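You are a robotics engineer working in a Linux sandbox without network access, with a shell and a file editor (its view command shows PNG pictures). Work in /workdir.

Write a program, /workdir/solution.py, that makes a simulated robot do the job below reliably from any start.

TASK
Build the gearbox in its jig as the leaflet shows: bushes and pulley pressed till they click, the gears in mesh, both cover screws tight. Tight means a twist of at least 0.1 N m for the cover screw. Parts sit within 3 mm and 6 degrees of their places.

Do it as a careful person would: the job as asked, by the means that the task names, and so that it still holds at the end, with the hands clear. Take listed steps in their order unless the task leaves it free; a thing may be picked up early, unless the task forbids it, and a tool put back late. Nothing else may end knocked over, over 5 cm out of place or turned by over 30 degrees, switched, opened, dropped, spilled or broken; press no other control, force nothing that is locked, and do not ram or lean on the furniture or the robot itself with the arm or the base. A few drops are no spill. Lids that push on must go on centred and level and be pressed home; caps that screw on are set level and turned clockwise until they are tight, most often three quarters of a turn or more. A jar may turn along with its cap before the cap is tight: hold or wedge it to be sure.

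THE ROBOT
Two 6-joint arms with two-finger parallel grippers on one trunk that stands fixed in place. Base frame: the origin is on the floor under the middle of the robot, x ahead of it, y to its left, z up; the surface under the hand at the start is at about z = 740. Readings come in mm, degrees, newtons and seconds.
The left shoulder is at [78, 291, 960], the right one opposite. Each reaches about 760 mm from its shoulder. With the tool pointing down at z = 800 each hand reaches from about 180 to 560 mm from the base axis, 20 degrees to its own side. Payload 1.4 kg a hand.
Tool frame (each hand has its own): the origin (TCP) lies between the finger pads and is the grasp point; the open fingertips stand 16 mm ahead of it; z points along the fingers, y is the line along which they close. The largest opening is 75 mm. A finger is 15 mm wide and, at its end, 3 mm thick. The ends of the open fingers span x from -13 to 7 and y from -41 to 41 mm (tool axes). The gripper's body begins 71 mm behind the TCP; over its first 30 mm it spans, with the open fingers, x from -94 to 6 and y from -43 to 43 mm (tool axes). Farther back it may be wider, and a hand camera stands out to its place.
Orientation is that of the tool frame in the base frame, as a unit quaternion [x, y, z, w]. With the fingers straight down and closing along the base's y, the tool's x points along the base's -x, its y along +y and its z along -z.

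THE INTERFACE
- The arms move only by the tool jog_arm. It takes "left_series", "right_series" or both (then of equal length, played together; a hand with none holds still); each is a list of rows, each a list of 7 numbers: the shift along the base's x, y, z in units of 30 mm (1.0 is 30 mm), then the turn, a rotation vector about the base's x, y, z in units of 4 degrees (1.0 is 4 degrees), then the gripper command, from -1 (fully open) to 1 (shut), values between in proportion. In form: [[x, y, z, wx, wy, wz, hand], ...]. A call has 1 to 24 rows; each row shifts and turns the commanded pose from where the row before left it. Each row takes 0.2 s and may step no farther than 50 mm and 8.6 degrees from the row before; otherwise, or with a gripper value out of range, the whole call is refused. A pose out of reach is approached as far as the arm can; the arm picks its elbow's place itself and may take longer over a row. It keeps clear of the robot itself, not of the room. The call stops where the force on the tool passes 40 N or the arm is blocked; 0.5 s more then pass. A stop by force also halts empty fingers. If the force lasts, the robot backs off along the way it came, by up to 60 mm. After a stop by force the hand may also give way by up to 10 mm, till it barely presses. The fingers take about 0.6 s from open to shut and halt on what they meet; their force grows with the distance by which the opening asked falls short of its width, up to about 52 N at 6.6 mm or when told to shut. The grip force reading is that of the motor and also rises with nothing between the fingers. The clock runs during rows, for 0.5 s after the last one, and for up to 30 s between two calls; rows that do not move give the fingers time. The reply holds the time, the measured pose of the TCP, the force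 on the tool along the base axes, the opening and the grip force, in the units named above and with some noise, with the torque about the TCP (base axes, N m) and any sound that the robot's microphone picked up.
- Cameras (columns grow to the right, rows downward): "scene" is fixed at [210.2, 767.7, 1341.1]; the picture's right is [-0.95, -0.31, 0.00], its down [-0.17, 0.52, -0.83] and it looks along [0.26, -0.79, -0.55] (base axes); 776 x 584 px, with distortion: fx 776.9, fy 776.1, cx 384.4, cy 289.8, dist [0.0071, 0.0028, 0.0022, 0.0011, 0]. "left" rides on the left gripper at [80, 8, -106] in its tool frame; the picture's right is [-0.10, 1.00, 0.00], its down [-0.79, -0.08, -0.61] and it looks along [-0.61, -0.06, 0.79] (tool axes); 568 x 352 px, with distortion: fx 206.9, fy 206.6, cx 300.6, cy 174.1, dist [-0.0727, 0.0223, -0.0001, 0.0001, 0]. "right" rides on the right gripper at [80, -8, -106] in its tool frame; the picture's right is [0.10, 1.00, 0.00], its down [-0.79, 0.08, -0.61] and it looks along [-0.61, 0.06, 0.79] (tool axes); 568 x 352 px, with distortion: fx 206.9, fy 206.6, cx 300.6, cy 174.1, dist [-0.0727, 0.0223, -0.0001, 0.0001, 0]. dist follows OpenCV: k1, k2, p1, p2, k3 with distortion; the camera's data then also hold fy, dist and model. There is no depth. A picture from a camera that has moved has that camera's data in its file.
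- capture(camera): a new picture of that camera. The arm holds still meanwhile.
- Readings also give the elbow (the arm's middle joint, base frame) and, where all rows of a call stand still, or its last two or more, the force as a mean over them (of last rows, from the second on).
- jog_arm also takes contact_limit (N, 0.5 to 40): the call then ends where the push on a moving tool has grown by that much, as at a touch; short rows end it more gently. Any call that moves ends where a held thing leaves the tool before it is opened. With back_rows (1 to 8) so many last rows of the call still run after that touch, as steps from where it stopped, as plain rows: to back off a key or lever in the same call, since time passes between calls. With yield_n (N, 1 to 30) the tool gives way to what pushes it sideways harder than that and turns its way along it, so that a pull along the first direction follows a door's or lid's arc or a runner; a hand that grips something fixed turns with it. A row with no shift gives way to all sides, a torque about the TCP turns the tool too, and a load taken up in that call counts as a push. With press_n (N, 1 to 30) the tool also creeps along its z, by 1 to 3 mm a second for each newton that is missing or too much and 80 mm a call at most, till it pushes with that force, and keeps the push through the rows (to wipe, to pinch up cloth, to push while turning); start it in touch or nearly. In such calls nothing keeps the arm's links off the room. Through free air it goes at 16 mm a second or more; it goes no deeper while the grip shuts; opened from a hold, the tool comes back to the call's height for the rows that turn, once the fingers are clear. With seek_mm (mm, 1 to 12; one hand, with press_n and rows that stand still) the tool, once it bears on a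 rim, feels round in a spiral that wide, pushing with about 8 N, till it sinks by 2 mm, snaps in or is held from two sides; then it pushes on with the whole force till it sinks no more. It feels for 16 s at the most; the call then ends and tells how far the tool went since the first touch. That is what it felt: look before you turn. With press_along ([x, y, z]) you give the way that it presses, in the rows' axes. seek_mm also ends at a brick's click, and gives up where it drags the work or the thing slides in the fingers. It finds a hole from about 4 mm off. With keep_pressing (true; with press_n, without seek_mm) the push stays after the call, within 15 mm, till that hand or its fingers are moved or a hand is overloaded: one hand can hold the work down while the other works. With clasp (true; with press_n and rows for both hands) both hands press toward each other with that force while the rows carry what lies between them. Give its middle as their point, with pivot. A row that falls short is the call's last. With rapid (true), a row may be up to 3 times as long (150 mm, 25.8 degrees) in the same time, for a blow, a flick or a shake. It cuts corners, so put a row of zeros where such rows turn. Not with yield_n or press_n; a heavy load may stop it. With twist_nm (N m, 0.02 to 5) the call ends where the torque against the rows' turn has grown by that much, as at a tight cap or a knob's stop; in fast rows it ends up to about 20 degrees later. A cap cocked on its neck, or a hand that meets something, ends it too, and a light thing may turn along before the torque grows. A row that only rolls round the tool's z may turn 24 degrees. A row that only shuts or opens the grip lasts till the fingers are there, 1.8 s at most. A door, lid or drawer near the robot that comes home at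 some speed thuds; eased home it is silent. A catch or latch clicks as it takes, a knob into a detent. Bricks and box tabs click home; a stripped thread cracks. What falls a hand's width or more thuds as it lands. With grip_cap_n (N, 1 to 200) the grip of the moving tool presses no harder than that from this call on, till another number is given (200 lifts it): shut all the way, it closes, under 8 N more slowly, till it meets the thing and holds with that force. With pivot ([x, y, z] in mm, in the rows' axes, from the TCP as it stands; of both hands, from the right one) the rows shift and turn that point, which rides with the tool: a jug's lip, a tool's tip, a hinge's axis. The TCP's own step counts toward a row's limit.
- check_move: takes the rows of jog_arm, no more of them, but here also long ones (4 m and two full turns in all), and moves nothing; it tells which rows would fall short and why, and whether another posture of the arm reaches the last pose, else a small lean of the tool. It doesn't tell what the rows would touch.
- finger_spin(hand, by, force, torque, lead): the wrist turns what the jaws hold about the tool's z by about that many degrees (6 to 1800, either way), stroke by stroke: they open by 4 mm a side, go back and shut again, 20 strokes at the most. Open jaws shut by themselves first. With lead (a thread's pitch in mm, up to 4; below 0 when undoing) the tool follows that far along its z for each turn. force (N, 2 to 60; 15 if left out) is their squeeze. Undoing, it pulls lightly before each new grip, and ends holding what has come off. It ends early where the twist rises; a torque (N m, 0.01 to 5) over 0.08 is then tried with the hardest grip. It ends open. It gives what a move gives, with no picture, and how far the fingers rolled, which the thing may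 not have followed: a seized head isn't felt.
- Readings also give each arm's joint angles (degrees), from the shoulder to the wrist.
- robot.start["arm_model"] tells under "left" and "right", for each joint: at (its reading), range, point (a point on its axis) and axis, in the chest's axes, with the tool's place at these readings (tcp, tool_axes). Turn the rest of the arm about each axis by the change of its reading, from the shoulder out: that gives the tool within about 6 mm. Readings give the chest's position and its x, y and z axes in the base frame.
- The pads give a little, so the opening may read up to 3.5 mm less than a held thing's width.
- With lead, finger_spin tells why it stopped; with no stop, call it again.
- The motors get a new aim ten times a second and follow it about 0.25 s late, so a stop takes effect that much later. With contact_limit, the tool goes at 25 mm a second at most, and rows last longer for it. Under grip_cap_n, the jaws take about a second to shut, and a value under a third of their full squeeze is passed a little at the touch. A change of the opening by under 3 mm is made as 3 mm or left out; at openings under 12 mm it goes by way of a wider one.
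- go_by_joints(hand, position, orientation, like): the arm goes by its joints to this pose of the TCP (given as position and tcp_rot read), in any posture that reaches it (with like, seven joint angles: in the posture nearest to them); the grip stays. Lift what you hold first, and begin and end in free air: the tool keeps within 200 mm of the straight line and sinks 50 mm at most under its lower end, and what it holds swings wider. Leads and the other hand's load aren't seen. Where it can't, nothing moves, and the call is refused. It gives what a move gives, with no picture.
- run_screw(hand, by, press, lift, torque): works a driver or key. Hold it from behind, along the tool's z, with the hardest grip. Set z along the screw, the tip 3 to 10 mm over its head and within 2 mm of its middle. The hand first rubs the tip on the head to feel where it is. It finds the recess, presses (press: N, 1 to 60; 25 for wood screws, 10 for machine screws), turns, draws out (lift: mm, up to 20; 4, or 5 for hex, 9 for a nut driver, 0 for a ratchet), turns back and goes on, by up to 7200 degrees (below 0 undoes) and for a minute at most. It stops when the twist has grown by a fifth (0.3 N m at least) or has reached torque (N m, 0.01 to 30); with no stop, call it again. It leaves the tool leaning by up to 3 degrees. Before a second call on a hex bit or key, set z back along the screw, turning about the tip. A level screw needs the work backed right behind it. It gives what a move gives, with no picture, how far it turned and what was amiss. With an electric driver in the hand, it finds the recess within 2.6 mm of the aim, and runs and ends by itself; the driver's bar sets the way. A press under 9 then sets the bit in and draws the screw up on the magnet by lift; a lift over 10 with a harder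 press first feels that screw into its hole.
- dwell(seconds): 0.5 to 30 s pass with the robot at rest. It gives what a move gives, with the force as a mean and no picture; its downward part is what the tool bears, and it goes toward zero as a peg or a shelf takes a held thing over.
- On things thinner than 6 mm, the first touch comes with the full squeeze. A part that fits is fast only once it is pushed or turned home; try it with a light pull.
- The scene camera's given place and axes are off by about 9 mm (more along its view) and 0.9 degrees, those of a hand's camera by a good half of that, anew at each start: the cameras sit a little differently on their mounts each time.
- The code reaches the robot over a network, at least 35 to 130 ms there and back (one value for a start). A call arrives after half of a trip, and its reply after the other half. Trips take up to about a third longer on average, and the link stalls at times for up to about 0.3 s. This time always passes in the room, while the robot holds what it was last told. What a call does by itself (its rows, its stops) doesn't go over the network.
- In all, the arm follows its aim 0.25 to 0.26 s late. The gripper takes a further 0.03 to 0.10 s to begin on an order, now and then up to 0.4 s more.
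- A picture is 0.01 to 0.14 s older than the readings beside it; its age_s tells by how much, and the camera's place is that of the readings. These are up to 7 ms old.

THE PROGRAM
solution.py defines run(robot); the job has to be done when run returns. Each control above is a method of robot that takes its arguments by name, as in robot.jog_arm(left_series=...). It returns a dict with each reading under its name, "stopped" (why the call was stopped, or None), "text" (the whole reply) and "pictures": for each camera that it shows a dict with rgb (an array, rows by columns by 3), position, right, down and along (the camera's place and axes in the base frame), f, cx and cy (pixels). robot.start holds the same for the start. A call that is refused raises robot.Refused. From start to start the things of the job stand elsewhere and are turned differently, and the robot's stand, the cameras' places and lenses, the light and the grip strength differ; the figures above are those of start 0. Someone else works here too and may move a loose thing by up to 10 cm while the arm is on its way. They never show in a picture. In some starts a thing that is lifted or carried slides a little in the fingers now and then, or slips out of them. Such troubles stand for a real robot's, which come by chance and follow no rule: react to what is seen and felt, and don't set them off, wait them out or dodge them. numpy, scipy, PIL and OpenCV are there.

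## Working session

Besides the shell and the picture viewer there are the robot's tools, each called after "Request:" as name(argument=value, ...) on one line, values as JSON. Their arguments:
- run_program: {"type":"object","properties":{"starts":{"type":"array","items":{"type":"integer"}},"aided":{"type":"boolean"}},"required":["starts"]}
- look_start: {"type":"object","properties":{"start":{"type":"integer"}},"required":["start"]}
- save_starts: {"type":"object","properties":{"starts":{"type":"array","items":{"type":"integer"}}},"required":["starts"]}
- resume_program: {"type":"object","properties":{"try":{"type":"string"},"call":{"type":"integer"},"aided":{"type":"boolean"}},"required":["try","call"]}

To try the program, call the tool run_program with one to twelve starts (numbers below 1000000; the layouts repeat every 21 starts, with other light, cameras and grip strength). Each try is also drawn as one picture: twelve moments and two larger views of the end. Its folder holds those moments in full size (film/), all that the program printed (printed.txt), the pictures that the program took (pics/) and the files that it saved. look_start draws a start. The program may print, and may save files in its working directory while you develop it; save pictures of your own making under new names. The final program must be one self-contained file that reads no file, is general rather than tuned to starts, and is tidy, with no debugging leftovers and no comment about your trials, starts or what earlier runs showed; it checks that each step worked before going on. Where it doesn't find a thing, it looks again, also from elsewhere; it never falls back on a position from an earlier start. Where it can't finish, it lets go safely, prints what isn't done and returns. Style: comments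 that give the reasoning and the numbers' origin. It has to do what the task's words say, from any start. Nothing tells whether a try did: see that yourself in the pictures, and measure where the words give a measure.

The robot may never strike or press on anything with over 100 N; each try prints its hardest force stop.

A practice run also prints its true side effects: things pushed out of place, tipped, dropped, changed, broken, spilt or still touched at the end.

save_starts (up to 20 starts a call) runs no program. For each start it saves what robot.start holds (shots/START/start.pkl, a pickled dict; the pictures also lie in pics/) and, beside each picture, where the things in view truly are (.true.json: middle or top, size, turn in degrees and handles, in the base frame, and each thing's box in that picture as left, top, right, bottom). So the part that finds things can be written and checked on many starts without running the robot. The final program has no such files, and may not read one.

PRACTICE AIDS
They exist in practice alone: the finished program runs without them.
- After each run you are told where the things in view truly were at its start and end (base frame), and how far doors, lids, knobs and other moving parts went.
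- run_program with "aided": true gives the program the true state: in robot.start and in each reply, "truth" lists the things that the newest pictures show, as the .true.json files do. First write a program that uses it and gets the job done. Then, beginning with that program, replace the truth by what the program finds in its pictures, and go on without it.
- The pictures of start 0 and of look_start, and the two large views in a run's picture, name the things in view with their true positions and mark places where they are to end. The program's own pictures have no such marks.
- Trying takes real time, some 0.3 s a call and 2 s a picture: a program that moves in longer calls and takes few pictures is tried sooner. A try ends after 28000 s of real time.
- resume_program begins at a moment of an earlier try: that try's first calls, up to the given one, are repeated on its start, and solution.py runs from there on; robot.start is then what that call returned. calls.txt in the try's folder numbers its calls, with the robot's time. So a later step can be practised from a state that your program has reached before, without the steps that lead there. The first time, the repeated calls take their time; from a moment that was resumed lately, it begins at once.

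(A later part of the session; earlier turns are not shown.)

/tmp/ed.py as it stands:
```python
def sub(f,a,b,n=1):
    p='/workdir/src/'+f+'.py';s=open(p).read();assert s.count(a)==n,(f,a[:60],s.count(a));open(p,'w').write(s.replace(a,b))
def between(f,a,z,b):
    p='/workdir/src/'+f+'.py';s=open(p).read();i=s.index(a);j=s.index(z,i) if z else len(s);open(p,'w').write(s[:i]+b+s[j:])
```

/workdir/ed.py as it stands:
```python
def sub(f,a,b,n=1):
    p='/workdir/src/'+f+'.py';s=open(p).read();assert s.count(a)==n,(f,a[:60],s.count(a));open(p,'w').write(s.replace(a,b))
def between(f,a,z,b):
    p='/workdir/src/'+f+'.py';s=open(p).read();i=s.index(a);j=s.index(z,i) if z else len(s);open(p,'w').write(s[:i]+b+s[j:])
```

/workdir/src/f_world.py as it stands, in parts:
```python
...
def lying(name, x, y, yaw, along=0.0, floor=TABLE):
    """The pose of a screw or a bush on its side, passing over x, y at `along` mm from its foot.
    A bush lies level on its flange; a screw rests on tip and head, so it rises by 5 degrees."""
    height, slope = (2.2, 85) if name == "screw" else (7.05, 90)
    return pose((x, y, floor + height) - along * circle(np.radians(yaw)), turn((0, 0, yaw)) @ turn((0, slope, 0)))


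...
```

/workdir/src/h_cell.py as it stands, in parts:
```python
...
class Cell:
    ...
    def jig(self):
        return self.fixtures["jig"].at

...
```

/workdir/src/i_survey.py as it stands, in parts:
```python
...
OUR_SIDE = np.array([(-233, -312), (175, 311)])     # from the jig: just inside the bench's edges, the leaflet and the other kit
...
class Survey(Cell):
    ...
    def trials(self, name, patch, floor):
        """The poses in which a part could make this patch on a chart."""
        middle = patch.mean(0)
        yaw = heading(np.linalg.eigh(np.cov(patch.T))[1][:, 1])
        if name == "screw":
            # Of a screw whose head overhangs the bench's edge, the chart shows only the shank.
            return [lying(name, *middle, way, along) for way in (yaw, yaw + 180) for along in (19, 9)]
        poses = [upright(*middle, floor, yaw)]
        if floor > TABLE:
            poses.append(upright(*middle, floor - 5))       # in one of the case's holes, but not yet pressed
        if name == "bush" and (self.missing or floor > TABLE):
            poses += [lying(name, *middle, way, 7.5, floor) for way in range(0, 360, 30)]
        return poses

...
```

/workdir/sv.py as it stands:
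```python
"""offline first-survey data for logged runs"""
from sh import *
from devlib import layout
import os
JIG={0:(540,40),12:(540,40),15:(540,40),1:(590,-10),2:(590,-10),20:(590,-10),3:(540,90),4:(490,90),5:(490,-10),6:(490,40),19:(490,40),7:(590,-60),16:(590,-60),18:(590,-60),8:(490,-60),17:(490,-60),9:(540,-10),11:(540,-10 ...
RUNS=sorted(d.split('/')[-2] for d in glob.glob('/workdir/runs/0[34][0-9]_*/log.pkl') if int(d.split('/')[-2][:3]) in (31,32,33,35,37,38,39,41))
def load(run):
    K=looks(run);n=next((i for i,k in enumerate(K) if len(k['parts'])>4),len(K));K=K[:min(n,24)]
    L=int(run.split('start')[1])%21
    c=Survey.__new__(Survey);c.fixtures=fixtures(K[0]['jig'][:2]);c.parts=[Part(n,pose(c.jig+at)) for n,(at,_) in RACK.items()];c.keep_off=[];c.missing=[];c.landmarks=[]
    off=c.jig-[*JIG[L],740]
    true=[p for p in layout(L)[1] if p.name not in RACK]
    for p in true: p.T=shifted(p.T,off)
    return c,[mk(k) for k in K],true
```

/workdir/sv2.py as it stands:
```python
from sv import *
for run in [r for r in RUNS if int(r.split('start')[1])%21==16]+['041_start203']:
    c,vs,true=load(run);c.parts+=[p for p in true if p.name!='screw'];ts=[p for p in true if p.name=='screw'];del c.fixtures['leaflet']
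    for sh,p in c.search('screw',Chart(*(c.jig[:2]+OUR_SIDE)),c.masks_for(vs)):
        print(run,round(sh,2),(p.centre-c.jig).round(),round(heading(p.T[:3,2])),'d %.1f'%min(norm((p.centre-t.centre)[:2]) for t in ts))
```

```bash
cd /workdir && cat src/j_plan.py
```

```text
from i_survey import *
# ---------------------------------------------------------------- choosing grasps

# For each part: the width where it is held, and how far above its foot the fingers end, as a rule and at most.
HOLDS = {"case": (59.0, 11.0, 14), "cover": (59.0, 6.0, 14), "bush": (14.1, 7.3, 10), "stepped shaft": (8.0, 32.0, 38),
         "short shaft": (8.0, 30.0, 36), "black shaft": (8.0, 34.0, 50), "cream gear": (20.5, 12.0, 19),
         "pinion": (13.5, 12.0, 20), "spacer": (14.0, 2.0, 5), "blue gear": (16.2, 9.0, 12.5), "pulley": (32.0, 1.5, 9),
         "screw": (9.6, 1.2, 2.5), "driver": (28.0, 70.0, 76)}
PITCHES = range(-50, 61, 5)
FLAT_PITCHES = (-60, -55, 65, 70, 75)       # for an arm that would otherwise fall short with the cover or the driver


def tool_over(point, yaw, pitch):
    """The tool's pose at which the fingers reach down to `point`, the pads' ends right above it."""
    R = tool_axes(yaw, pitch)
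    # A fingertip's two corners are rounded by 3 mm about these points.
    lowest = min(R[2] @ corner for corner in ((4, 0, 13), (-3.8, 0, 13))) - 3
    middle = R @ (np.interp(pitch, (-45, -15, 0, 15, 45), (-8, -2.5, 0, 1.5, 2.5)), 0, 12)
    return pose(np.asarray(point) - [middle[0], middle[1], lowest], R)


class Grip:
    """A way to hold a part: the tool's pose in the part's frame, the width between the pads, the gap
    beside each pad as the hand comes down, and a cost for what makes it less sure than the best.
    Where the hand comes down at another pose, `askew`, the part swivels into line as the fingers shut."""

    def __init__(self, T, width, cost, slack=5.0, askew=None):
        self.T, self.width, self.cost, self.slack = T, width, cost, slack
        self.pitch = np.degrees(np.arctan2(T[0, 2], -T[2, 2]))
        self.approach = T if askew is None else askew


@functools.cache
def grips(name, makeshift=False):
    """The ways to hold a part. Makeshift ones only serve to fetch it out of a tight or far place."""
    # The finger's edges slope evenly, and the camera sees best, at a pitch of about 15 degrees.
    slant = lambda pitch: ((pitch - 15) / 35) ** 2 + 4 * (pitch in FLAT_PITCHES)
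    pitches = [*PITCHES, *FLAT_PITCHES * (name in ("cover", "driver"))]
    if name in ("case", "cover"):
        across = [Grip(tool_over((x, 0, height), 0, pitch), 59.0, slant(pitch) / 2 + (x / 30) ** 2 + extra)
                  for pitch in pitches for x in range(-60, 61, 15)
                  for height, extra in ((HOLDS[name][1], 0), (14, 1), (10, 0.5))[:1 + (pitch > 45) + 2 * (pitch in FLAT_PITCHES)]]
        by_end_wall = [Grip(tool_over((65 * end, 0, 11), 90, pitch), 14.0, 2 + slant(pitch)) for pitch in PITCHES for end in (-1, 1)]
        return across + by_end_wall if name == "case" else across
    variants = [(0, 0, 5)] + makeshift * [(0, 0, 2.5), (-4, 0, 2.5), (4, 0, 2.5), (0, 1, 2.5), (-4, 1, 2.5), (4, 1, 2.5)]
    width, height, highest = HOLDS[name]
    found = []
    for pitch, (aside, high, slack) in itertools.product(pitches, variants):
        cost = slant(pitch) + abs(aside) / 2 + 2 * high + (5 - slack) / 2
        if name == "screw":
            # Standing a screw up adds 85 degrees to the pitch, so it is best taken at -30. One that lies
            # badly can be fetched by its two ends, or by its shank, which needs room to swivel.
            cost = (cost if makeshift else ((pitch + 30) / 12) ** 2) / 2
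            over = lambda along, above, yaw: inverse(lying(name, 0, 0, 0, along)) @ tool_over((0, 0, TABLE + above), yaw, pitch)
            found += [Grip(over(31.5 + aside / 2, (height, highest)[high], yaw), width, cost, slack) for yaw in (0, 180)]
            if makeshift and not aside and not high:
                found += [Grip(over(16.7, 0.8, yaw), 33.4, cost + 2, slack) for yaw in (90, 270)]
            if makeshift and slack == 5:
                found += [Grip(over(13, 0.8, yaw), 4.8, cost + 2 + abs(skew) / 30, 3.5 + 20 * abs(np.sin(np.radians(skew))),
                               over(13, 0.8, yaw + skew)) for yaw in (0, 180) for skew in (-58, -44, -30, -15, 0, 15, 30, 44, 58)]
        elif pitch >= -25:
            found.append(Grip(tool_over((aside, 0, (height, highest)[high]), 0, pitch), width, cost, slack))
    return found


@functools.cache
def fallen_grips(makeshift):
    """The ways to hold a bush that lies on its side. To stand it up the hand swings through a quarter turn, and only from
    a pitch of -40 to one of 50 does it clear the bench. The makeshift ones fetch it to where there is room for that."""
    if not makeshift:
        return [Grip(tool_over((-4, 0, 3), 0, pitch), 14.1, 1.0) for pitch in (48, 50, 52)]
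    over = lambda yaw, skew, aside, pitch: (inverse(lying("bush", 0, 0, 0, 7 if yaw % 180 else 9.7))
                                            @ upright(0, 0, TABLE, yaw + skew) @ tool_over((aside, 0, 3), 0, pitch))
    choices = itertools.product((0, 90, 180, 270), (0, -25, 25), (0, -4, 4), range(-20, 41, 10), (5, 2.5))
    return [Grip(over(yaw, 0, aside, pitch), 14.1, ((pitch - 15) / 35) ** 2 + abs(aside) / 2 + abs(skew) / 12 + (5 - slack) / 2,
                 slack + abs(skew) / 16, over(yaw, skew, aside, pitch)) for yaw, skew, aside, pitch, slack in choices]


def likenesses(name, T):
    """The poses in which a part at T looks the same and can be held in the same way."""
    step = 180 if name in ("case", "cover") else 360 if lean(T) > 45 else 10
    return np.array([T @ upright(0, 0, 0, yaw) for yaw in range(0, 360, step)])


class Stop:
    """A pose at which a hand takes or leaves a part, coming straight down by `rise` mm."""

    def __init__(self, planner, arm, part_T, grip, taking, rise, least):
        self.part, self.things, self.arm, self.part_T, self.grip = planner.part, planner.things, arm, part_T, grip
        self.T, self.taking, self.rise, self.least = part_T @ (grip.approach if taking else grip.T), taking, rise, least
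        self.opening = min(75, grip.width + 2 * (grip.slack if taking else 3))

    def room(self):
        space = Space(self.arm, self.opening, self.things)
        # The fingertips come close to whatever the part stands on, so the lowest pose counts less.
        room = space.room(self.T)
        room = room + 8 if room > 0 else -1
        for height in (5, *np.arange(15, self.rise + 6, 12)) if room > 0 else ():
            room = min(room, space.room(shifted(self.T, height * UP)))
        return room

    def hidden(self):
        """Whether something stands between the hand's camera and the part."""
        eye, middle = apply(self.T, self.arm.calibration.mount[:3, 3]) + 7 * UP, apply(self.part_T, self.part.middle)
        return cast(eye, unit(middle - eye)[None], self.things)[0][0] < norm(middle - eye)

    def has_way_out(self):
        space = Space(self.arm, self.opening, self.things, apply(inverse(self.grip.T), self.part.skin))
        return space.way_out(shifted(self.T, self.rise * UP)) is not None

    @property
    def cost(self):
        return np.inf if self.room < 1.0 else self.least + 6 / self.room + 1.5 * (self.taking and self.hidden)


def strain(arm, T, rise):
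    """How awkward tool poses are for the arm: a nearly stretched arm is unsteady, and a wrist far
    round leaves no room to correct."""
    both = np.array([T, T])
    both[1, :, 2, 3] += rise
    joints, spare = joints_for(arm.side, inverse(arm.calibration.base) @ both, arm.calibration.make_up)
    joints = joints - arm.calibration.values[0]
    spare = np.minimum(spare + 1.5, np.minimum(joints - LOWEST, HIGHEST - joints).min(-1)).min(0)
    return np.where(spare < 2, np.inf, 12 / np.maximum(spare, 2) + (joints[0, :, 4] / 70) ** 2 + (joints[0, :, 5] / 130) ** 2)


def cheapest(candidates):
    """The best of some stops, without working out the room of those that can't win."""
    best, lowest = None, np.inf
    for stop in candidates:
        if stop.least + 0.8 >= lowest:
            break
        if stop.cost < lowest and stop.has_way_out:
            best, lowest = stop, stop.cost
    return best


class Planner:
    """Works out how to bring one part to its place: in one go, or by way of a rest on the bench,
    where it is taken again with another grip or by the other hand."""

    def __init__(self, cell, part, things=None):
        self.cell, self.part, self.known = cell, part, {}
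        self.things = [thing for thing in things or cell.things if thing is not part]

    def grips(self, makeshift=False):
        return fallen_grips(makeshift) if self.part.fallen else grips(self.part.name, makeshift)

    def stops(self, arm, grip, T, rise=None):
        """The reachable stops, the least awkward first, for leaving the part at T from `rise` mm above,
        or else for taking it there."""
        key = arm.side, id(grip), T.tobytes(), rise
            poses, taking = likenesses(self.part.name, T), rise is None
            rise = self.part.lift if taking else rise
            tools = poses @ (grip.approach if taking else grip.T)
            least = strain(arm, tools, rise)
            if self.part.name == "bush" and not taking and T[2, 3] > TABLE + 10:
                # A flatter hand can't see into the case and lets the bush tip over; a steeper one presses it poorly.
                least += 1.1 * max(grip.pitch - 40, 0) + 0.5 * max(25 - grip.pitch, 0)
            if taking:
                # What overhangs the bench's edge hangs lower than reckoned, so the pads keep 8 mm inside it.
                under_pads = (tools @ (0, 0, 12, 1))[:, :3] * (1, 1, 0) + (TABLE - 15) * UP
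                least += 2 * np.maximum(gap_to(under_pads, self.cell.fixtures["bench"]) + 8, 0)
            for other, tried in self.part.attempts if taking else ():
                least += 3 * (other is arm) * (np.abs(tools - tried)[:, :3, :3].max((1, 2)) < 0.25)
            self.known[key] = [Stop(self, arm, poses[n], grip, taking, rise, least[n]) for n in np.argsort(least) if least[n] < np.inf]

    def ways_to_take(self, T, makeshift=True):
        """The stops at which the part can be taken at T, one for each arm and grip, roughly the best first."""
        choices = [self.stops(arm, grip, T) for arm in self.cell.arms.values() for grip in self.grips(makeshift)]
        return filter(None, map(cheapest, sorted(filter(None, choices), key=lambda stops: stops[0].grip.cost + stops[0].least)))

    def cost_to_take(self):
        return min((stop.grip.cost + stop.cost for stop in itertools.islice(self.ways_to_take(self.part.T), 12)), default=np.inf)

    def leg(self, start, goal, rise, limit=np.inf, ways=None):
        """The best way to take the part at `start` and leave it at `goal`: its cost and the two stops.
        `ways` may list the pairs of an arm and a grip to choose from."""
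        pairs = []
        for arm, grip in itertools.product(self.cell.arms.values(), self.grips()) if ways is None else ways:
            picks = self.stops(arm, grip, start)
            places = picks and self.stops(arm, grip, goal, rise)
            if places:
                pairs.append((grip.cost + picks[0].least + places[0].least, grip, picks, places))
        best = limit, None, None
        for least, grip, picks, places in sorted(pairs, key=lambda pair: pair[0]):
            if least + 1.5 >= best[0]:
                break
            place = cheapest(places)
            pick = place and cheapest(picks)
            if pick and grip.cost + pick.cost + place.cost < best[0]:
                best = grip.cost + pick.cost + place.cost, pick, place
        return best

    def rests(self):
        """Free places on the bench for the part, those with most room and nearest to an arm first."""
        name, jig = self.part.name, self.cell.jig
        spots = jig + np.array(list(itertools.product(range(-205, 60, 15), range(-165, 290, 15), [0])))
        others = [thing for thing in self.things if thing.name != "bench"]
        room = np.min([gap_to(spots + 5 * UP, thing, 90) for thing in others], axis=0)
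        out = np.min([norm((spots - base)[:, :2]) for base in BASES.values()], axis=0)
        rank, chosen = np.maximum(np.abs(out - 390), 40) / 4 - np.minimum(room, 70), []
        for n in np.argsort(rank):
            if room[n] > min(self.part.reach, 30) + 12 and all(norm(spots[n] - other) > 50 for other in chosen):
                chosen.append(spots[n])
        lies = name == "screw" or self.part.fallen
        for spot in chosen[:14]:
            for yaw in range(0, 360, 30) if lies else range(0, 180, 15) if self.part.oblong else [0]:
                T = lying(name, *spot[:2], yaw, 0.6 * self.part.high[2]) if lies else upright(*spot, yaw)
                skin = apply(T, self.part.skin)
                if (skin[:, :2] > jig[:2] - [225, 900]).all() and skin[:, 1].max() < jig[1] + 300 \
                        and min(gap_to(skin, thing).min() for thing in others) > 10:
                    yield T

    def to_rest(self, goal, rise, limit=np.inf, later=None):
        """The two stops of a carry to a rest from which `goal` is reached at a cost under `limit`.
        `later` is the planner for the bench as it will be by then."""
        best, ways = (None, None), [(stop.arm, stop.grip) for stop in itertools.islice(self.ways_to_take(self.part.T), 60)]
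        for rest in self.rests() if ways else ():
            onward = (later or self).leg(rest, goal, rise, limit - 2)
            if onward[1]:
                cost, pick, place = self.leg(self.part.T, rest, 15, limit - onward[0], ways)
                if pick:
                    limit, best = cost + onward[0], (pick, place)
        return best

    def first_leg(self, goal, rise):
        """The two stops of the first carry toward `goal`, if there is one, and whether that ends at the goal."""
        cost, pick, place = self.leg(self.part.T, goal, rise)
        # A rest on the way costs time and one more grasp, and a shaft won't stand on the bench.
        if cost > 10 and self.part.name not in RACK:
            detour = self.to_rest(goal, rise, cost - 6)
            if detour[0]:
                return *detour, False
        return pick, place, True

    def raking(self, driver, hook):
        """How to drag the part, with the driver's tip set down at the point `hook`, to where it is easily taken:
        the stops at which the driver is taken and set down, and the way of the drag."""
        others, ends = [thing for thing in self.things if thing.name not in ("bench", "driver")], []
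        skin = apply(self.part.T, self.part.skin)
        for way in circle(np.radians(np.arange(0, 360, 15))):
            for length in range(10, 141, 10):
                if min(gap_to(skin + length * way, thing).min() for thing in others) < 3 + length / 25:
                    break
                pick = length % 20 == 0 and next(self.ways_to_take(shifted(self.part.T, length * way), False), None)
                if pick:
                    ends.append((pick.cost + 20 / pick.room + length / 40, length * way))
        tool = Planner(self.cell, driver, self.things)
        for _, drag in sorted(ends, key=lambda end: end[0]):
            for pick in tool.ways_to_take(driver.T, False):
                for place in tool.stops(pick.arm, pick.grip, pose(hook), self.part.high[2] + 10)[:8]:
                    end = Stop(tool, pick.arm, shifted(place.part_T, drag), pick.grip, False, place.rise, 0)
                    if strain(pick.arm, end.T[None], end.rise)[0] < np.inf and min(place.room, end.room) > 12:
                        return pick, place, drag
        raise Failed(f"no hand can take the {self.part.name}")
```

```bash
cd /workdir && cat src/h_cell.py src/f_world.py
```

```text
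from e_vision import *
from g_arm import *
# ---------------------------------------------------------------- the workplace: looking and travelling

ROOMY = 12.0            # mm: at full speed the arm strays up to 8 mm from its way
TIGHT = 6.0             # mm: it comes to rest within 4 mm of its aim
WIDE = 26.0             # mm: enough to swing the joints any way for a start
# Straight ways out of a tight place: up, up aslant, and nearly level.
ESCAPES = np.vstack([UP] + [unit(circle(np.radians(np.arange(0, 360, 30))) + rise * UP) for rise in (1, 0.2)])


class Space:
    """The room among some things for an arm whose hand has this opening and carries some points (in the tool frame)."""

    def __init__(self, arm, opening, things, carried=np.zeros((0, 3))):
        self.arm, self.things = arm, things
        points, extra = hand_skin(arm.side, round(opening))
        # The forearm counts as seven balls of 48 mm radius.
        self.points, self.extra = np.vstack([points, carried]), np.r_[extra, np.zeros(len(carried)), np.full(7, 48.0)]
        self.middles = np.array([apply(thing.T, thing.middle) for thing in things])

    def room(self, T):
        """The least distance to any of the things with the tool at T, counted up to 30 mm."""
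        joints = forward(self.arm.side, joints_for(self.arm.side, T)[0])[1]
        points = np.vstack([apply(T, self.points), np.linspace(joints[2], joints[3], 6), joints[4:5]])
        least = 30.0
        for thing, apart in zip(self.things, cdist(self.middles, points) - self.extra):
            near = apart < thing.reach + least
            if near.any():
                least = min(least, (gap_to(points[near], thing, self.extra[near] + least) - self.extra[near]).min())
        return least

    def way_out(self, T, wanted=ROOMY):
        """The nearest pose with the wanted room that lies straight away from T past no tighter place, or None."""
        here, ways = self.room(T), list(ESCAPES)
        if here > wanted:
            return T
        for length in range(8, 150, 8):
            rooms = [self.room(end) if self.arm.calibration.joints_for(end)[1] > 1 else -np.inf
                     for end in (shifted(T, length * way) for way in ways)]
            if max(rooms, default=0) > max(wanted, ROOMY):
                return shifted(T, length * ways[np.argmax(rooms)])
            ways = [way for way, room in zip(ways, rooms) if room > min(here - 0.5, 4)]
        return None

    def route(self, T, origin=None):
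        """Joint angles along a clear way to T from where the arm is, or from the pose `origin`; or None. The joints
        move in step, and in the middle of the way the shoulder lifts and the elbow folds as far as is needed."""
        calibration = self.arm.calibration
        start, goal = self.arm.joints if origin is None else calibration.joints_for(origin)[0], calibration.joints_for(T)[0]
        tool = lambda joints: calibration.tool(joints, self.arm.play)
        ends = [max(self.room(tool(joints)), 3) - 1.5 for joints in (start, goal)]
        share = np.linspace(0, 1, 41)
        for lift, fold, steep in ((0, 0, 1), (4, 0, 2), (8, 2, 2), (14, 5, 2), (14, 5, 5), (22, 10, 3), (22, 10, 7), (22, 30, 5),
                                  (32, 20, 4), (32, 20, 9), (32, 0, 9), (45, 40, 9), (26, 26, 9), (26, 38, 12)):
            arch = np.minimum(1, steep * np.sin(np.pi * share))[:, None] * [0, -lift, fold, 0, 0, 0]
            onward = np.clip(0.5 + (share - 0.5) * (1 + 0.05 * (steep - 1)), 0, 1)
            path = start + onward[:, None] * (goal - start) + arch
            poses = np.array([tool(joints) for joints in path])
            steps = np.array([step_between(a, b) for a, b in zip(poses, poses[1:])])
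            gone = np.r_[0, np.cumsum(np.maximum(norm(steps[:, :3]), 4.5 * norm(steps[:, 3:])) + 1e-6)]
            along = lambda mm: np.array([np.interp(mm, gone, column) for column in path.T]).T
            checks = np.arange(8, gone[-1], 12)
            # Near both ends the arm is slow and needs less room. Higher up, the trunk leaves more of it.
            needs = np.minimum(ROOMY, np.minimum(ends[0] + checks / 5, ends[1] + (gone[-1] - checks) / 5))
            if (off_trunk(poses) > -15 - (poses[:, 2, 3] - TABLE) / 5).all() \
                    and all(spare_at(joints) > 0 and self.room(tool(joints)) > need for joints, need in zip(along(checks), needs)):
                return along(eased(gone[-1] / 32) * gone[-1])
        return None


class Cell:
    """Both arms and all that is known to stand on the bench."""

    def __init__(self, robot):
        self.robot = robot
        self.arms = {side: Arm(robot, side) for side in SIDES}
        self.fixtures, self.parts = {}, []
        self.missing = []                   # parts that are no longer where they were
        self.landmarks = []                 # things whose pose is sure enough to place a camera by
        self.keep_off = []                  # room that may hold things not yet found

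    def tell(self, *words):
        pass

    @property
    def things(self):
        return [*self.fixtures.values(), *self.parts]

    @property
    def jig(self):
        return self.fixtures["jig"].at

    def obstacles(self, *but):
        return [thing for thing in self.things + self.keep_off if thing not in but]

    def scene(self, view):
        """All that a hand camera's new view may show, with its own hand where it belongs in the picture."""
        arm = self.arms[view.side]
        tool = view.T @ inverse(arm.calibration.mount)
        if arm.held:
            arm.held.T = tool @ arm.held_at
        view.hands = [Thing("hand", hand_solids(arm.side, arm.opening, False), tool), self.body(self.arms[OTHER[view.side]])]
        return self.things + view.hands

    def picture(self, camera):
        return View(self.robot.capture(camera=camera)["pictures"][camera], camera)

    def look(self, arm):
        """Take a picture, find the camera's true pose from it and improve the arm's calibration."""
        view = self.picture(arm.side)
        prior, spread = arm.calibration.expect(arm.joints, arm.play)
        view.joints, view.play, view.matched = arm.joints, arm.play, 0
        doubt = np.sqrt(np.diag(spread))
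        doubt = doubt[3:].max() + doubt[:3].max() / 4                   # degrees, for things 230 mm away
        # Where the landmarks are not close to where they should be, they are sought more widely.
        for wide in (True,) if doubt > 1.2 else (False, True):
            view.T = prior.copy()
            if not arm.calibration.sightings:
                seen_at = Chart(self.jig[:2] - 220, self.jig[:2] + 220).plate(view)
                view.T = shifted(view.T, np.r_[self.jig[:2] - seen_at, 0])
            elif wide:
                swing_view(view, self.landmarks, self.scene(view), np.clip(2.2 * doubt, 2.8, 9))
            stiffness, pull, matched, expected = fit_view(view, self.landmarks, lambda: self.scene(view), prior,
                                                          spread + 8 * wide * Calibration.SCATTER, 12 if wide else 4)
            if matched >= max(80 if wide else 25, 0.62 * expected):
                view.matched = matched
                arm.calibration.saw_bench(arm.joints, arm.play, view.T, stiffness, pull)
                break
            view.T = prior
            if expected < 80:
                break
        self.tell("look", arm.side, view.matched, expected, step_between(prior, view.T), wide, matched)
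        arm.place(view.T @ inverse(arm.calibration.mount))
        self.scene(view)
        return view

    def sight_fingers(self, arm, view):
        """Find where the camera sits on the hand, from the empty fingers' outline in a view, if that is clear."""
        calibration, kept = arm.calibration, view.T
        fingers = [Thing("fingers", finger_solids(75 if arm.opening > 73 else arm.opening, BLACK), pose())]
        prior, spread = calibration.mount, calibration.covariance[24:, 24:] + calibration.FINGER_SCATTER
        view.T = prior.copy()
        if not calibration.finger_sightings:
            swing_view(view, fingers, fingers, 7)
        stiffness, pull, matched, expected = fit_view(view, fingers, lambda: fingers, prior, spread, 7, nearest=-26)
        if matched > 0.6 * expected:
            calibration.saw_fingers(view.T, stiffness, pull)
        view.T = kept
        self.tell("fingers", matched, expected)
        return matched > 0.6 * expected

    def body(self, arm):
        """An arm's hand and forearm as a thing to keep clear of."""
        T, points, _ = forward(arm.side, arm.joints)
        links = apply(inverse(T), np.vstack([np.linspace(points[2], points[3], 4), points[4:5]]))
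        return Thing("arm", hand_solids(arm.side, arm.opening) + [box(*[(c - 45, c + 45) for c in p], UNKNOWN) for p in links], arm.T)

    def space(self, arm, opening=None):
        """The room for an arm as things stand, with what it holds."""
        things = self.obstacles(arm.held) + [self.body(self.arms[OTHER[arm.side]])]
        if arm.held:
            return Space(arm, arm.opening, things, apply(arm.held_at, arm.held.skin))
        return Space(arm, arm.opening if opening is None else opening, things)

    def ways_out(self, arm, opening, wanted):
        """The poses through which the arm gets straight to the wanted room, also for the hand with a new opening."""
        poses = [arm.T]
        for space in (self.space(arm), self.space(arm, opening)):
            end = space.way_out(poses[-1], wanted)
            if end is not None and end is not poses[-1]:
                poses.append(end)
        return poses

    def back_out(self, arm, opening=None, wanted=ROOMY):
        for end in self.ways_out(arm, opening, wanted)[1:]:
            self.tell("back out", step_between(arm.T, end))
            arm.line(end, 30, learn=0.3)

    def travel(self, arm, T, opening=None, by_way_of_park=True):
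        """Go to T: fast where there is room, and slowly and straight out of and into a tight place."""
        space, tried = self.space(arm, opening), []
        for out, into in ((TIGHT, TIGHT), (ROOMY, TIGHT), (TIGHT, ROOMY), (ROOMY, ROOMY), (WIDE, ROOMY), (ROOMY, WIDE), (WIDE, WIDE)):
            origin, entry = self.ways_out(arm, opening, out)[-1], space.way_out(T, into)
            if entry is None or any(np.allclose(pair, (origin, entry)) for pair in tried):
                continue
            tried.append((origin, entry))
            path = space.route(entry, origin)
            if path is not None:
                break
        else:
            if by_way_of_park and self.park(arm):
                return self.travel(arm, T, opening, False)
            raise Failed(f"there is no clear way for the {arm.side} arm")
        self.back_out(arm, opening, out)
        reply = arm.follow(path, learn=0.15, opening=opening)
        if reply["stopped"]:
            raise Failed(f"the {arm.side} arm was stopped on its way: {reply['stopped']}")
        if entry is not T:
            self.tell("entry", step_between(T, entry))
            self.look(arm)
            arm.settle(entry, 2, 2, 1)
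            arm.line(T, 25, learn=0.3)

    def viewpoints(self, arm, target, distance, elevation, bearing=None):
        """Tool poses from which the camera sees `target` clear of the fingers, best first: from about
        this distance, this many degrees above the level and, if given, looking in this direction."""
        mount, radial = arm.calibration.mount, heading(target - BASES[arm.side])
        axes = np.array([tool_axes(radial + yaw, pitch) for yaw in range(-120, 121, 20) for pitch in range(-42, 51, 7)])
        poses, costs = [], []
        for (u, v), far in itertools.product(((0, -0.3), (0, -0.5), (-0.45, -0.35), (0.45, -0.35)), (1, 1.25, 1.6)):
            rays = axes @ mount[:3, :3] @ unit(np.array([u, v, 1]))
            T = np.tile(np.eye(4), (len(axes), 1, 1))
            T[:, :3, :3], T[:, :3, 3] = axes, target - far * distance * rays - axes @ mount[:3, 3]
            joints, spare = joints_for(arm.side, inverse(arm.calibration.base) @ T, arm.calibration.make_up)
            cost = (np.abs(np.degrees(np.arcsin(-rays[:, 2])) - elevation) / 12 + 4 * (far - 1) + abs(u) + abs(v)
                    + np.abs(joints - arm.joints).max(1) / 70)
            if bearing is not None:
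                cost += np.abs(wrap(heading(rays.T) - bearing)) / 20
            poses.append(T)
            costs.append(np.where((spare > 6) & (T[:, 2, 3] > TABLE + 35), cost, np.inf))
        poses, costs = np.vstack(poses), np.concatenate(costs)
        space = self.space(arm, 75)
        for number in np.argsort(costs)[:min(250, np.isfinite(costs).sum())]:
            T = poses[number]
            eye = apply(T, mount[:3, 3])
            blocked = cast(eye, unit(target - eye)[None], self.things)[0][0] < norm(target - eye) - 30
            if not blocked and space.room(T) > 16 and space.route(T) is not None:
                yield T

    def peer(self, target, distance=150, elevation=60, bearing=None, arm=None):
        """Go and look at a point, with this arm or else the nearer one. None if there is no view of it."""
        nearer = sorted(self.arms.values(), key=lambda arm: norm(target - BASES[arm.side]))
        for arm in [arm] if arm else nearer:
            self.make_room(arm)
            self.back_out(arm, 75)
            for T in self.viewpoints(arm, target, distance, elevation, bearing):
                self.travel(arm, T, None if arm.held else 75)
                return self.look(arm)
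        return None

    def park(self, arm):
        """Out to the arm's own side, above everything on the bench. Tells whether it had to go."""
        joints = np.array([15.0 if arm.side == "left" else -15.0, 0, 95, 72, 0, 0])
        if np.abs(arm.joints - joints).max() < 8:
            return False
        self.travel(arm, arm.calibration.tool(joints, arm.play), by_way_of_park=False)
        return True

    def make_room(self, arm):
        self.park(self.arms[OTHER[arm.side]])
from c_shapes import *
# ---------------------------------------------------------------- the kit, the bench and the hands

def sheet(x, y0, y1):
    """A leaflet on its stand, with its foot at x. It is 297 mm high and leans back by 27 degrees."""
    return Block([(x + dx, y, z) for y in (y0, y1) for dx, z in ((0, 0), (135, 265), (193, 0))], UNKNOWN)


def fixtures(jig):
    """The bench and what is screwed to it or belongs to the other kit, placed from the jig's middle."""
    plate = [box((-47.7, 47.7), (-94.8, 94.8), (0, 10), WHITE, 1.4)]
    for a in (-1, 1):
        plate.append(box((-18, 18), (a * 72.3, a * 84.5), (10, 17), BROWN, 0.2))
        for b in (-1, 1):
            plate.append(box((a * 29.8, a * 42), (b * 44, b * 66.1), (10, 17), BROWN, 0.2))
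            plate.append(Round(10, 11.7, 3.3, BLACK, at=(a * 40, b * 87)))
    solids = {
        "bench": [box((-238, 500), (-900, 315), (-30, 0), GREEN)],
        "jig": plate,
        "rack": [box((-174.8, -5.2), (-216.8, -183.2), (0, 17.7), BROWN), box((-190, 10), (-210, -190), (0, 4), UNKNOWN)],
        "holder": [box((43.1, 76.9), (-166.9, -133.1), (0, 31.8), BROWN), box((50, 70), (-181, -119), (0, 4), UNKNOWN)],
        "other kit": [box((-175, -45), (-330, -294), (0, 52), UNKNOWN), box((-175, -45), (-398, -362), (0, 46), UNKNOWN),
                      box((-164, -108), (-322, -302), (50, 130), UNKNOWN), box((-75, -53), (-348, -276), (50, 112), UNKNOWN),
                      box((-165, -55), (-390, -370), (40, 106), UNKNOWN), box((-2, 32), (-390, -327), (0, 11), UNKNOWN),
                      box((5, 25), (-368, -348), (0, 85), UNKNOWN), box((-200, 40), (-720, -405), (0, 44), UNKNOWN),
                      sheet(105, -750, -315)],
        "leaflet": [sheet(95, -300, 270)],          # all the room that it may take, till it has been seen
    }
    return {name: Thing(name, parts, upright(*jig, TABLE)) for name, parts in solids.items()}


def case_solids():
    ends = [box((s * 58, s * 72), (-29.5, 29.5), (0, 26), BLACK, 2.7) for s in (-1, 1)]
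    sides = [box((-72, 72), (s * 25.5, s * 29.5), (0, 26), BLACK, 2.7) for s in (-1, 1)]
    return ends + sides + [box((-60, 60), (-26, 26), (0, 8), BLACK)]


SHAPES = {
    "case": case_solids,
    "cover": lambda: [box((-72, 72), (-29.5, 29.5), (0, 23), GLASS, 2.7)],
    "bush": lambda: [Round(0, 5.5, 5.9, BRASS), Round(5.5, 14, 7.05, BRASS, bevel=0.3)],
    "stepped shaft": lambda: [Round(0, 48, 4, STEEL), Round(48, 60, 3, STEEL)],
    "short shaft": lambda: [Round(0, 46, 4, STEEL)],
    "black shaft": lambda: [Round(0, 66, 4, BLACK)],
    "cream gear": lambda: [Round(0, 7.8, 23.55, CREAM), Round(7.8, 26, 10.2, CREAM)],
    "pinion": lambda: [Round(0, 8.3, 10.3, BRASS), Round(8.3, 26, 6.7, BRASS)],
    "spacer": lambda: [Round(0, 9, 7, RED, bevel=0.3)],
    "blue gear": lambda: [Round(0, 7, 23.55, BLUE), Round(7, 17, 8.1, BLUE)],
    "screw": lambda: [Round(0, 30, 2.4, STEEL), Round(30, 33.3, 4.8, STEEL, bevel=0.8)],
    "pulley": lambda: [Round(0, 2.5, 16, RED), Round(2.5, 7, 15, RED, 12), Round(7, 11.5, 12, RED, 15), Round(11.5, 14, 16, RED)],
    "driver": lambda: [Round(0, 5, 0.8, STEEL, 2.9), Round(5, 47.5, 2.9, STEEL), Round(47.5, 52, 8, RED, 11.7), Round(52, 62, 11.7, RED, 10.7),
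                       Round(62, 72, 10.7, RED, 14), Round(72, 98, 14, RED), Round(98, 107.5, 14, RED, 10)],
}

# What stands in the rack and the holder: its place from the jig's middle, and the depth of its hole.
RACK = {"stepped shaft": ((-160, -200, 4), 13.7), "short shaft": ((-125, -200, 4), 13.7), "black shaft": ((-90, -200, 4), 13.7),
        "driver": ((60, -150, 4), 27.8)}

# Masses in kg from volume and material; the other parts are too light to matter.
MASSES = {"case": 0.14, "cover": 0.11, "driver": 0.04, "pinion": 0.03, "black shaft": 0.025, "stepped shaft": 0.02, "short shaft": 0.02}

# Cross-sections of a finger in the tool frame, measured in pictures from the other hand: z, the x of
# its front and back edges, and how far the inner and the outer face lie from the pad at these edges.
FINGER = ((16, 4.4, -5.3, 0.15, 2.5, 0.15, 1.7), (13.5, 7.2, -8.3, -0.1, 2.3, -0.1, 1.9), (-11, 7.2, -32.5, 0.5, 6.3, 1.3, 3.8),
          (-34, 7.5, -55, 2.5, 14.6, 3.2, 6.2), (-58, 8, -80, 3, 23, 4, 18))


def camera_mount(side):
    """The hand camera's nominal pose in the tool frame, from the robot's description."""
    mirror = 1 if side == "left" else -1
    along = unit(np.array([-0.609, -0.061 * mirror, 0.791]))
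    right = unit(np.cross(along, UP))
    return pose((80, 8 * mirror, -106), np.array([right, np.cross(along, right), along]).T)


def finger_solids(opening, material=UNKNOWN):
    solids = []
    for sign in (-1, 1):
        rings = [[(x, sign * (opening / 2 + y), z) for x, y in zip((front, front, back, back), faces)]
                 for z, front, back, *faces in FINGER]
        solids += [Block(a + b, material) for a, b in zip(rings, rings[1:])]
    return solids


@functools.cache
def hand_solids(side, opening, whole=True):
    mount = camera_mount(side)
    camera = apply(mount, list(itertools.product((-14, 14), (-14, 14), (-28, -0.5))))
    in_view = finger_solids(opening) + [
        box((-94, 8), (-45, 45), (-101, -66), UNKNOWN),
        box((-84, 9), (-opening / 2 - 26, opening / 2 + 26), (-74, -56), UNKNOWN)]
    behind = [Round(-195, -101, 33, UNKNOWN, at=(-44, 0)), Block(camera, UNKNOWN),
              box((-12, 80), (mount[1, 3] - 8, mount[1, 3] + 8), (-150, -118), UNKNOWN)]
    return in_view + behind if whole else in_view


def surface_points(solids, spacing):
    """Points over the solids' faces and on all their corners; spacing(middle of a solid) says how close."""
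    points = []
    for solid in solids:
        step, some = spacing(solid.middle), []
        for a, b, c in solid.corners[ConvexHull(solid.corners).simplices]:
            n = int(np.ceil(max(norm(a - b), norm(b - c), norm(a - c)) / step))
            i, j = np.triu_indices(n + 1)
            some.append(a + np.outer(i, b - a) / n + np.outer(n - j, c - a) / n)
        some = np.vstack([solid.corners, *some])
        first = np.unique(np.rint(some / (0.8 * step)), axis=0, return_index=True)[1]
        points += [some[first], solid.corners[:8 if len(solid.corners) <= 16 else 0]]
    return np.vstack(points)


@functools.cache
def hand_skin(side, opening):
    """Points on a hand, each with the extra room that it needs: none at the fingertips, whose place is known best."""
    points = surface_points(hand_solids(side, opening), lambda middle: 4 if middle[2] > -20 else 8 if middle[2] > -55 else 14)
    return points, np.interp(points[:, 2], (-70, -10), (5, 0))


def gap_to(points, thing, beyond=60.0):
    """For each point, its distance to the thing's nearest solid (a little less near edges),
    or `beyond` where it is farther than that."""
    gap = np.zeros(len(points)) + beyond
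    local = apply(inverse(thing.T), points)
    close = np.flatnonzero(np.maximum(thing.low - local, local - thing.high).max(1) < beyond)
    if len(close):
        local = local[close]
        gap[close] = np.min([gap[close]] + [(local @ s.planes[:, :3].T + s.planes[:, 3]).max(1) for s in thing.solids], axis=0)
    return gap


def lying(name, x, y, yaw, along=0.0, floor=TABLE):
    """The pose of a screw or a bush on its side, passing over x, y at `along` mm from its foot.
    A bush lies level on its flange; a screw rests on tip and head, so it rises by 5 degrees."""
    height, slope = (2.2, 85) if name == "screw" else (7.05, 90)
    return pose((x, y, floor + height) - along * circle(np.radians(yaw)), turn((0, 0, yaw)) @ turn((0, slope, 0)))


class Part(Thing):
    """A loose part of the kit."""

    def __init__(self, name, T):
        super().__init__(name, SHAPES[name](), T)
        self.skin = surface_points(self.solids, lambda middle: 6 if self.reach > 20 else 4)
        self.lift = RACK[name][1] + 13 if name in RACK else 20      # how far it must rise to be free
        self.attempts = []                                          # the arm and the tool's pose of each grasp that led nowhere

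    @property
    def centre(self):
        return apply(self.T, self.middle)

    @property
    def fallen(self):
        return self.name == "bush" and lean(self.T) > 45

    @property
    def oblong(self):
        return self.name in ("case", "cover", "screw") or self.fallen
```

```bash
cd /workdir && cmp solution.py final_040.py && echo "solution.py = final_040"
```

```text
solution.py = final_040
```

Request:
look_start(start=16)

```text
time_s: 0.0
left_position: [289.9, 413.0, 957.6]
left_tcp_rot: [0.0, 1.0, 0.007, -0.005]
left_force: [-0.4, -0.2, 0.4]
left_ft_torque: [0.02, -0.01, 0.02]
left_opening: 75.0
left_grasp_force: 0.0
left_joint angles: [-21.9, 5.7, 0.0, 103.8, 70.8, 91.0, -21.8]
left_elbow: [103.0, 316.8, 1223.0]
right_position: [220.4, -504.5, 997.1]
right_tcp_rot: [0.0, 1.0, -0.011, -0.002]
right_force: [0.2, -0.3, 0.4]
right_ft_torque: [-0.02, 0.03, 0.02]
right_opening: 75.0
right_grasp_force: 0.1
right_joint angles: [-44.4, 3.1, 0.0, 97.6, 78.5, 91.0, -44.5]
right_elbow: [84.2, -324.0, 1224.1]
chest position: [0.0, 0.3, 960.0]
chest axes: [[1.0, 0.0, 0.0], [0.0, 1.0, 0.0], [0.0, 0.0, 1.0]]
pictures: runs/042_start16/pics/000_scene.png, runs/042_start16/pics/000_right.png, runs/042_start16/pics/000_left.png
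```

```bash
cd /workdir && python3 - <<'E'
from ed import *
sub('i_survey','''            # Of a screw whose head overhangs the bench's edge, the chart shows only the shank.
            return [lying(name, *middle, way, along) for way in (yaw, yaw + 180) for along in (19, 9)]
''','''            # Of a screw whose head overhangs the bench's near edge, the chart shows only the shank.
            at_edge = patch[:, 0].min() < self.jig[0] + OUR_SIDE[0, 0] + 5
            return [lying(name, *middle, way, along) for way in (yaw, yaw + 180) for along in (19, 9)[:1 + at_edge]]
''')
E
time (OMP_NUM_THREADS=1 python3 sv2.py)
```

```text
033_start16 0.74 [67. 79.  4.] -151 d 0.8
033_start16 0.62 [-236.  -72.    4.] -160 d 1.7
035_start16 0.73 [67. 79.  4.] -149 d 0.5
035_start16 0.56 [-232.  -70.    4.] 27 d 3.0
037_start100 0.66 [66. 79.  4.] -150 d 0.4
037_start100 0.62 [-235.  -71.    4.] -159 d 1.3
038_start100 0.78 [67. 80.  4.] -149 d 1.4
038_start100 0.63 [-235.  -72.    4.] -153 d 1.2
039_start100 0.71 [66. 79.  4.] -149 d 0.3
039_start100 0.54 [-235.  -71.    4.] -159 d 1.4
039_start16 0.71 [67. 79.  4.] -149 d 0.5
039_start16 0.57 [-235.  -72.    4.] -158 d 0.6
041_start203 0.66 [65. 15.  4.] 24 d 0.5
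041_start203 0.43 [-91.  79.   4.] -137 d 1.1
041_start203 0.34 [ -36. -315.    4.] 96 d 344.8
real	0m16.303s
user	0m15.663s
sys	0m0.572s
```

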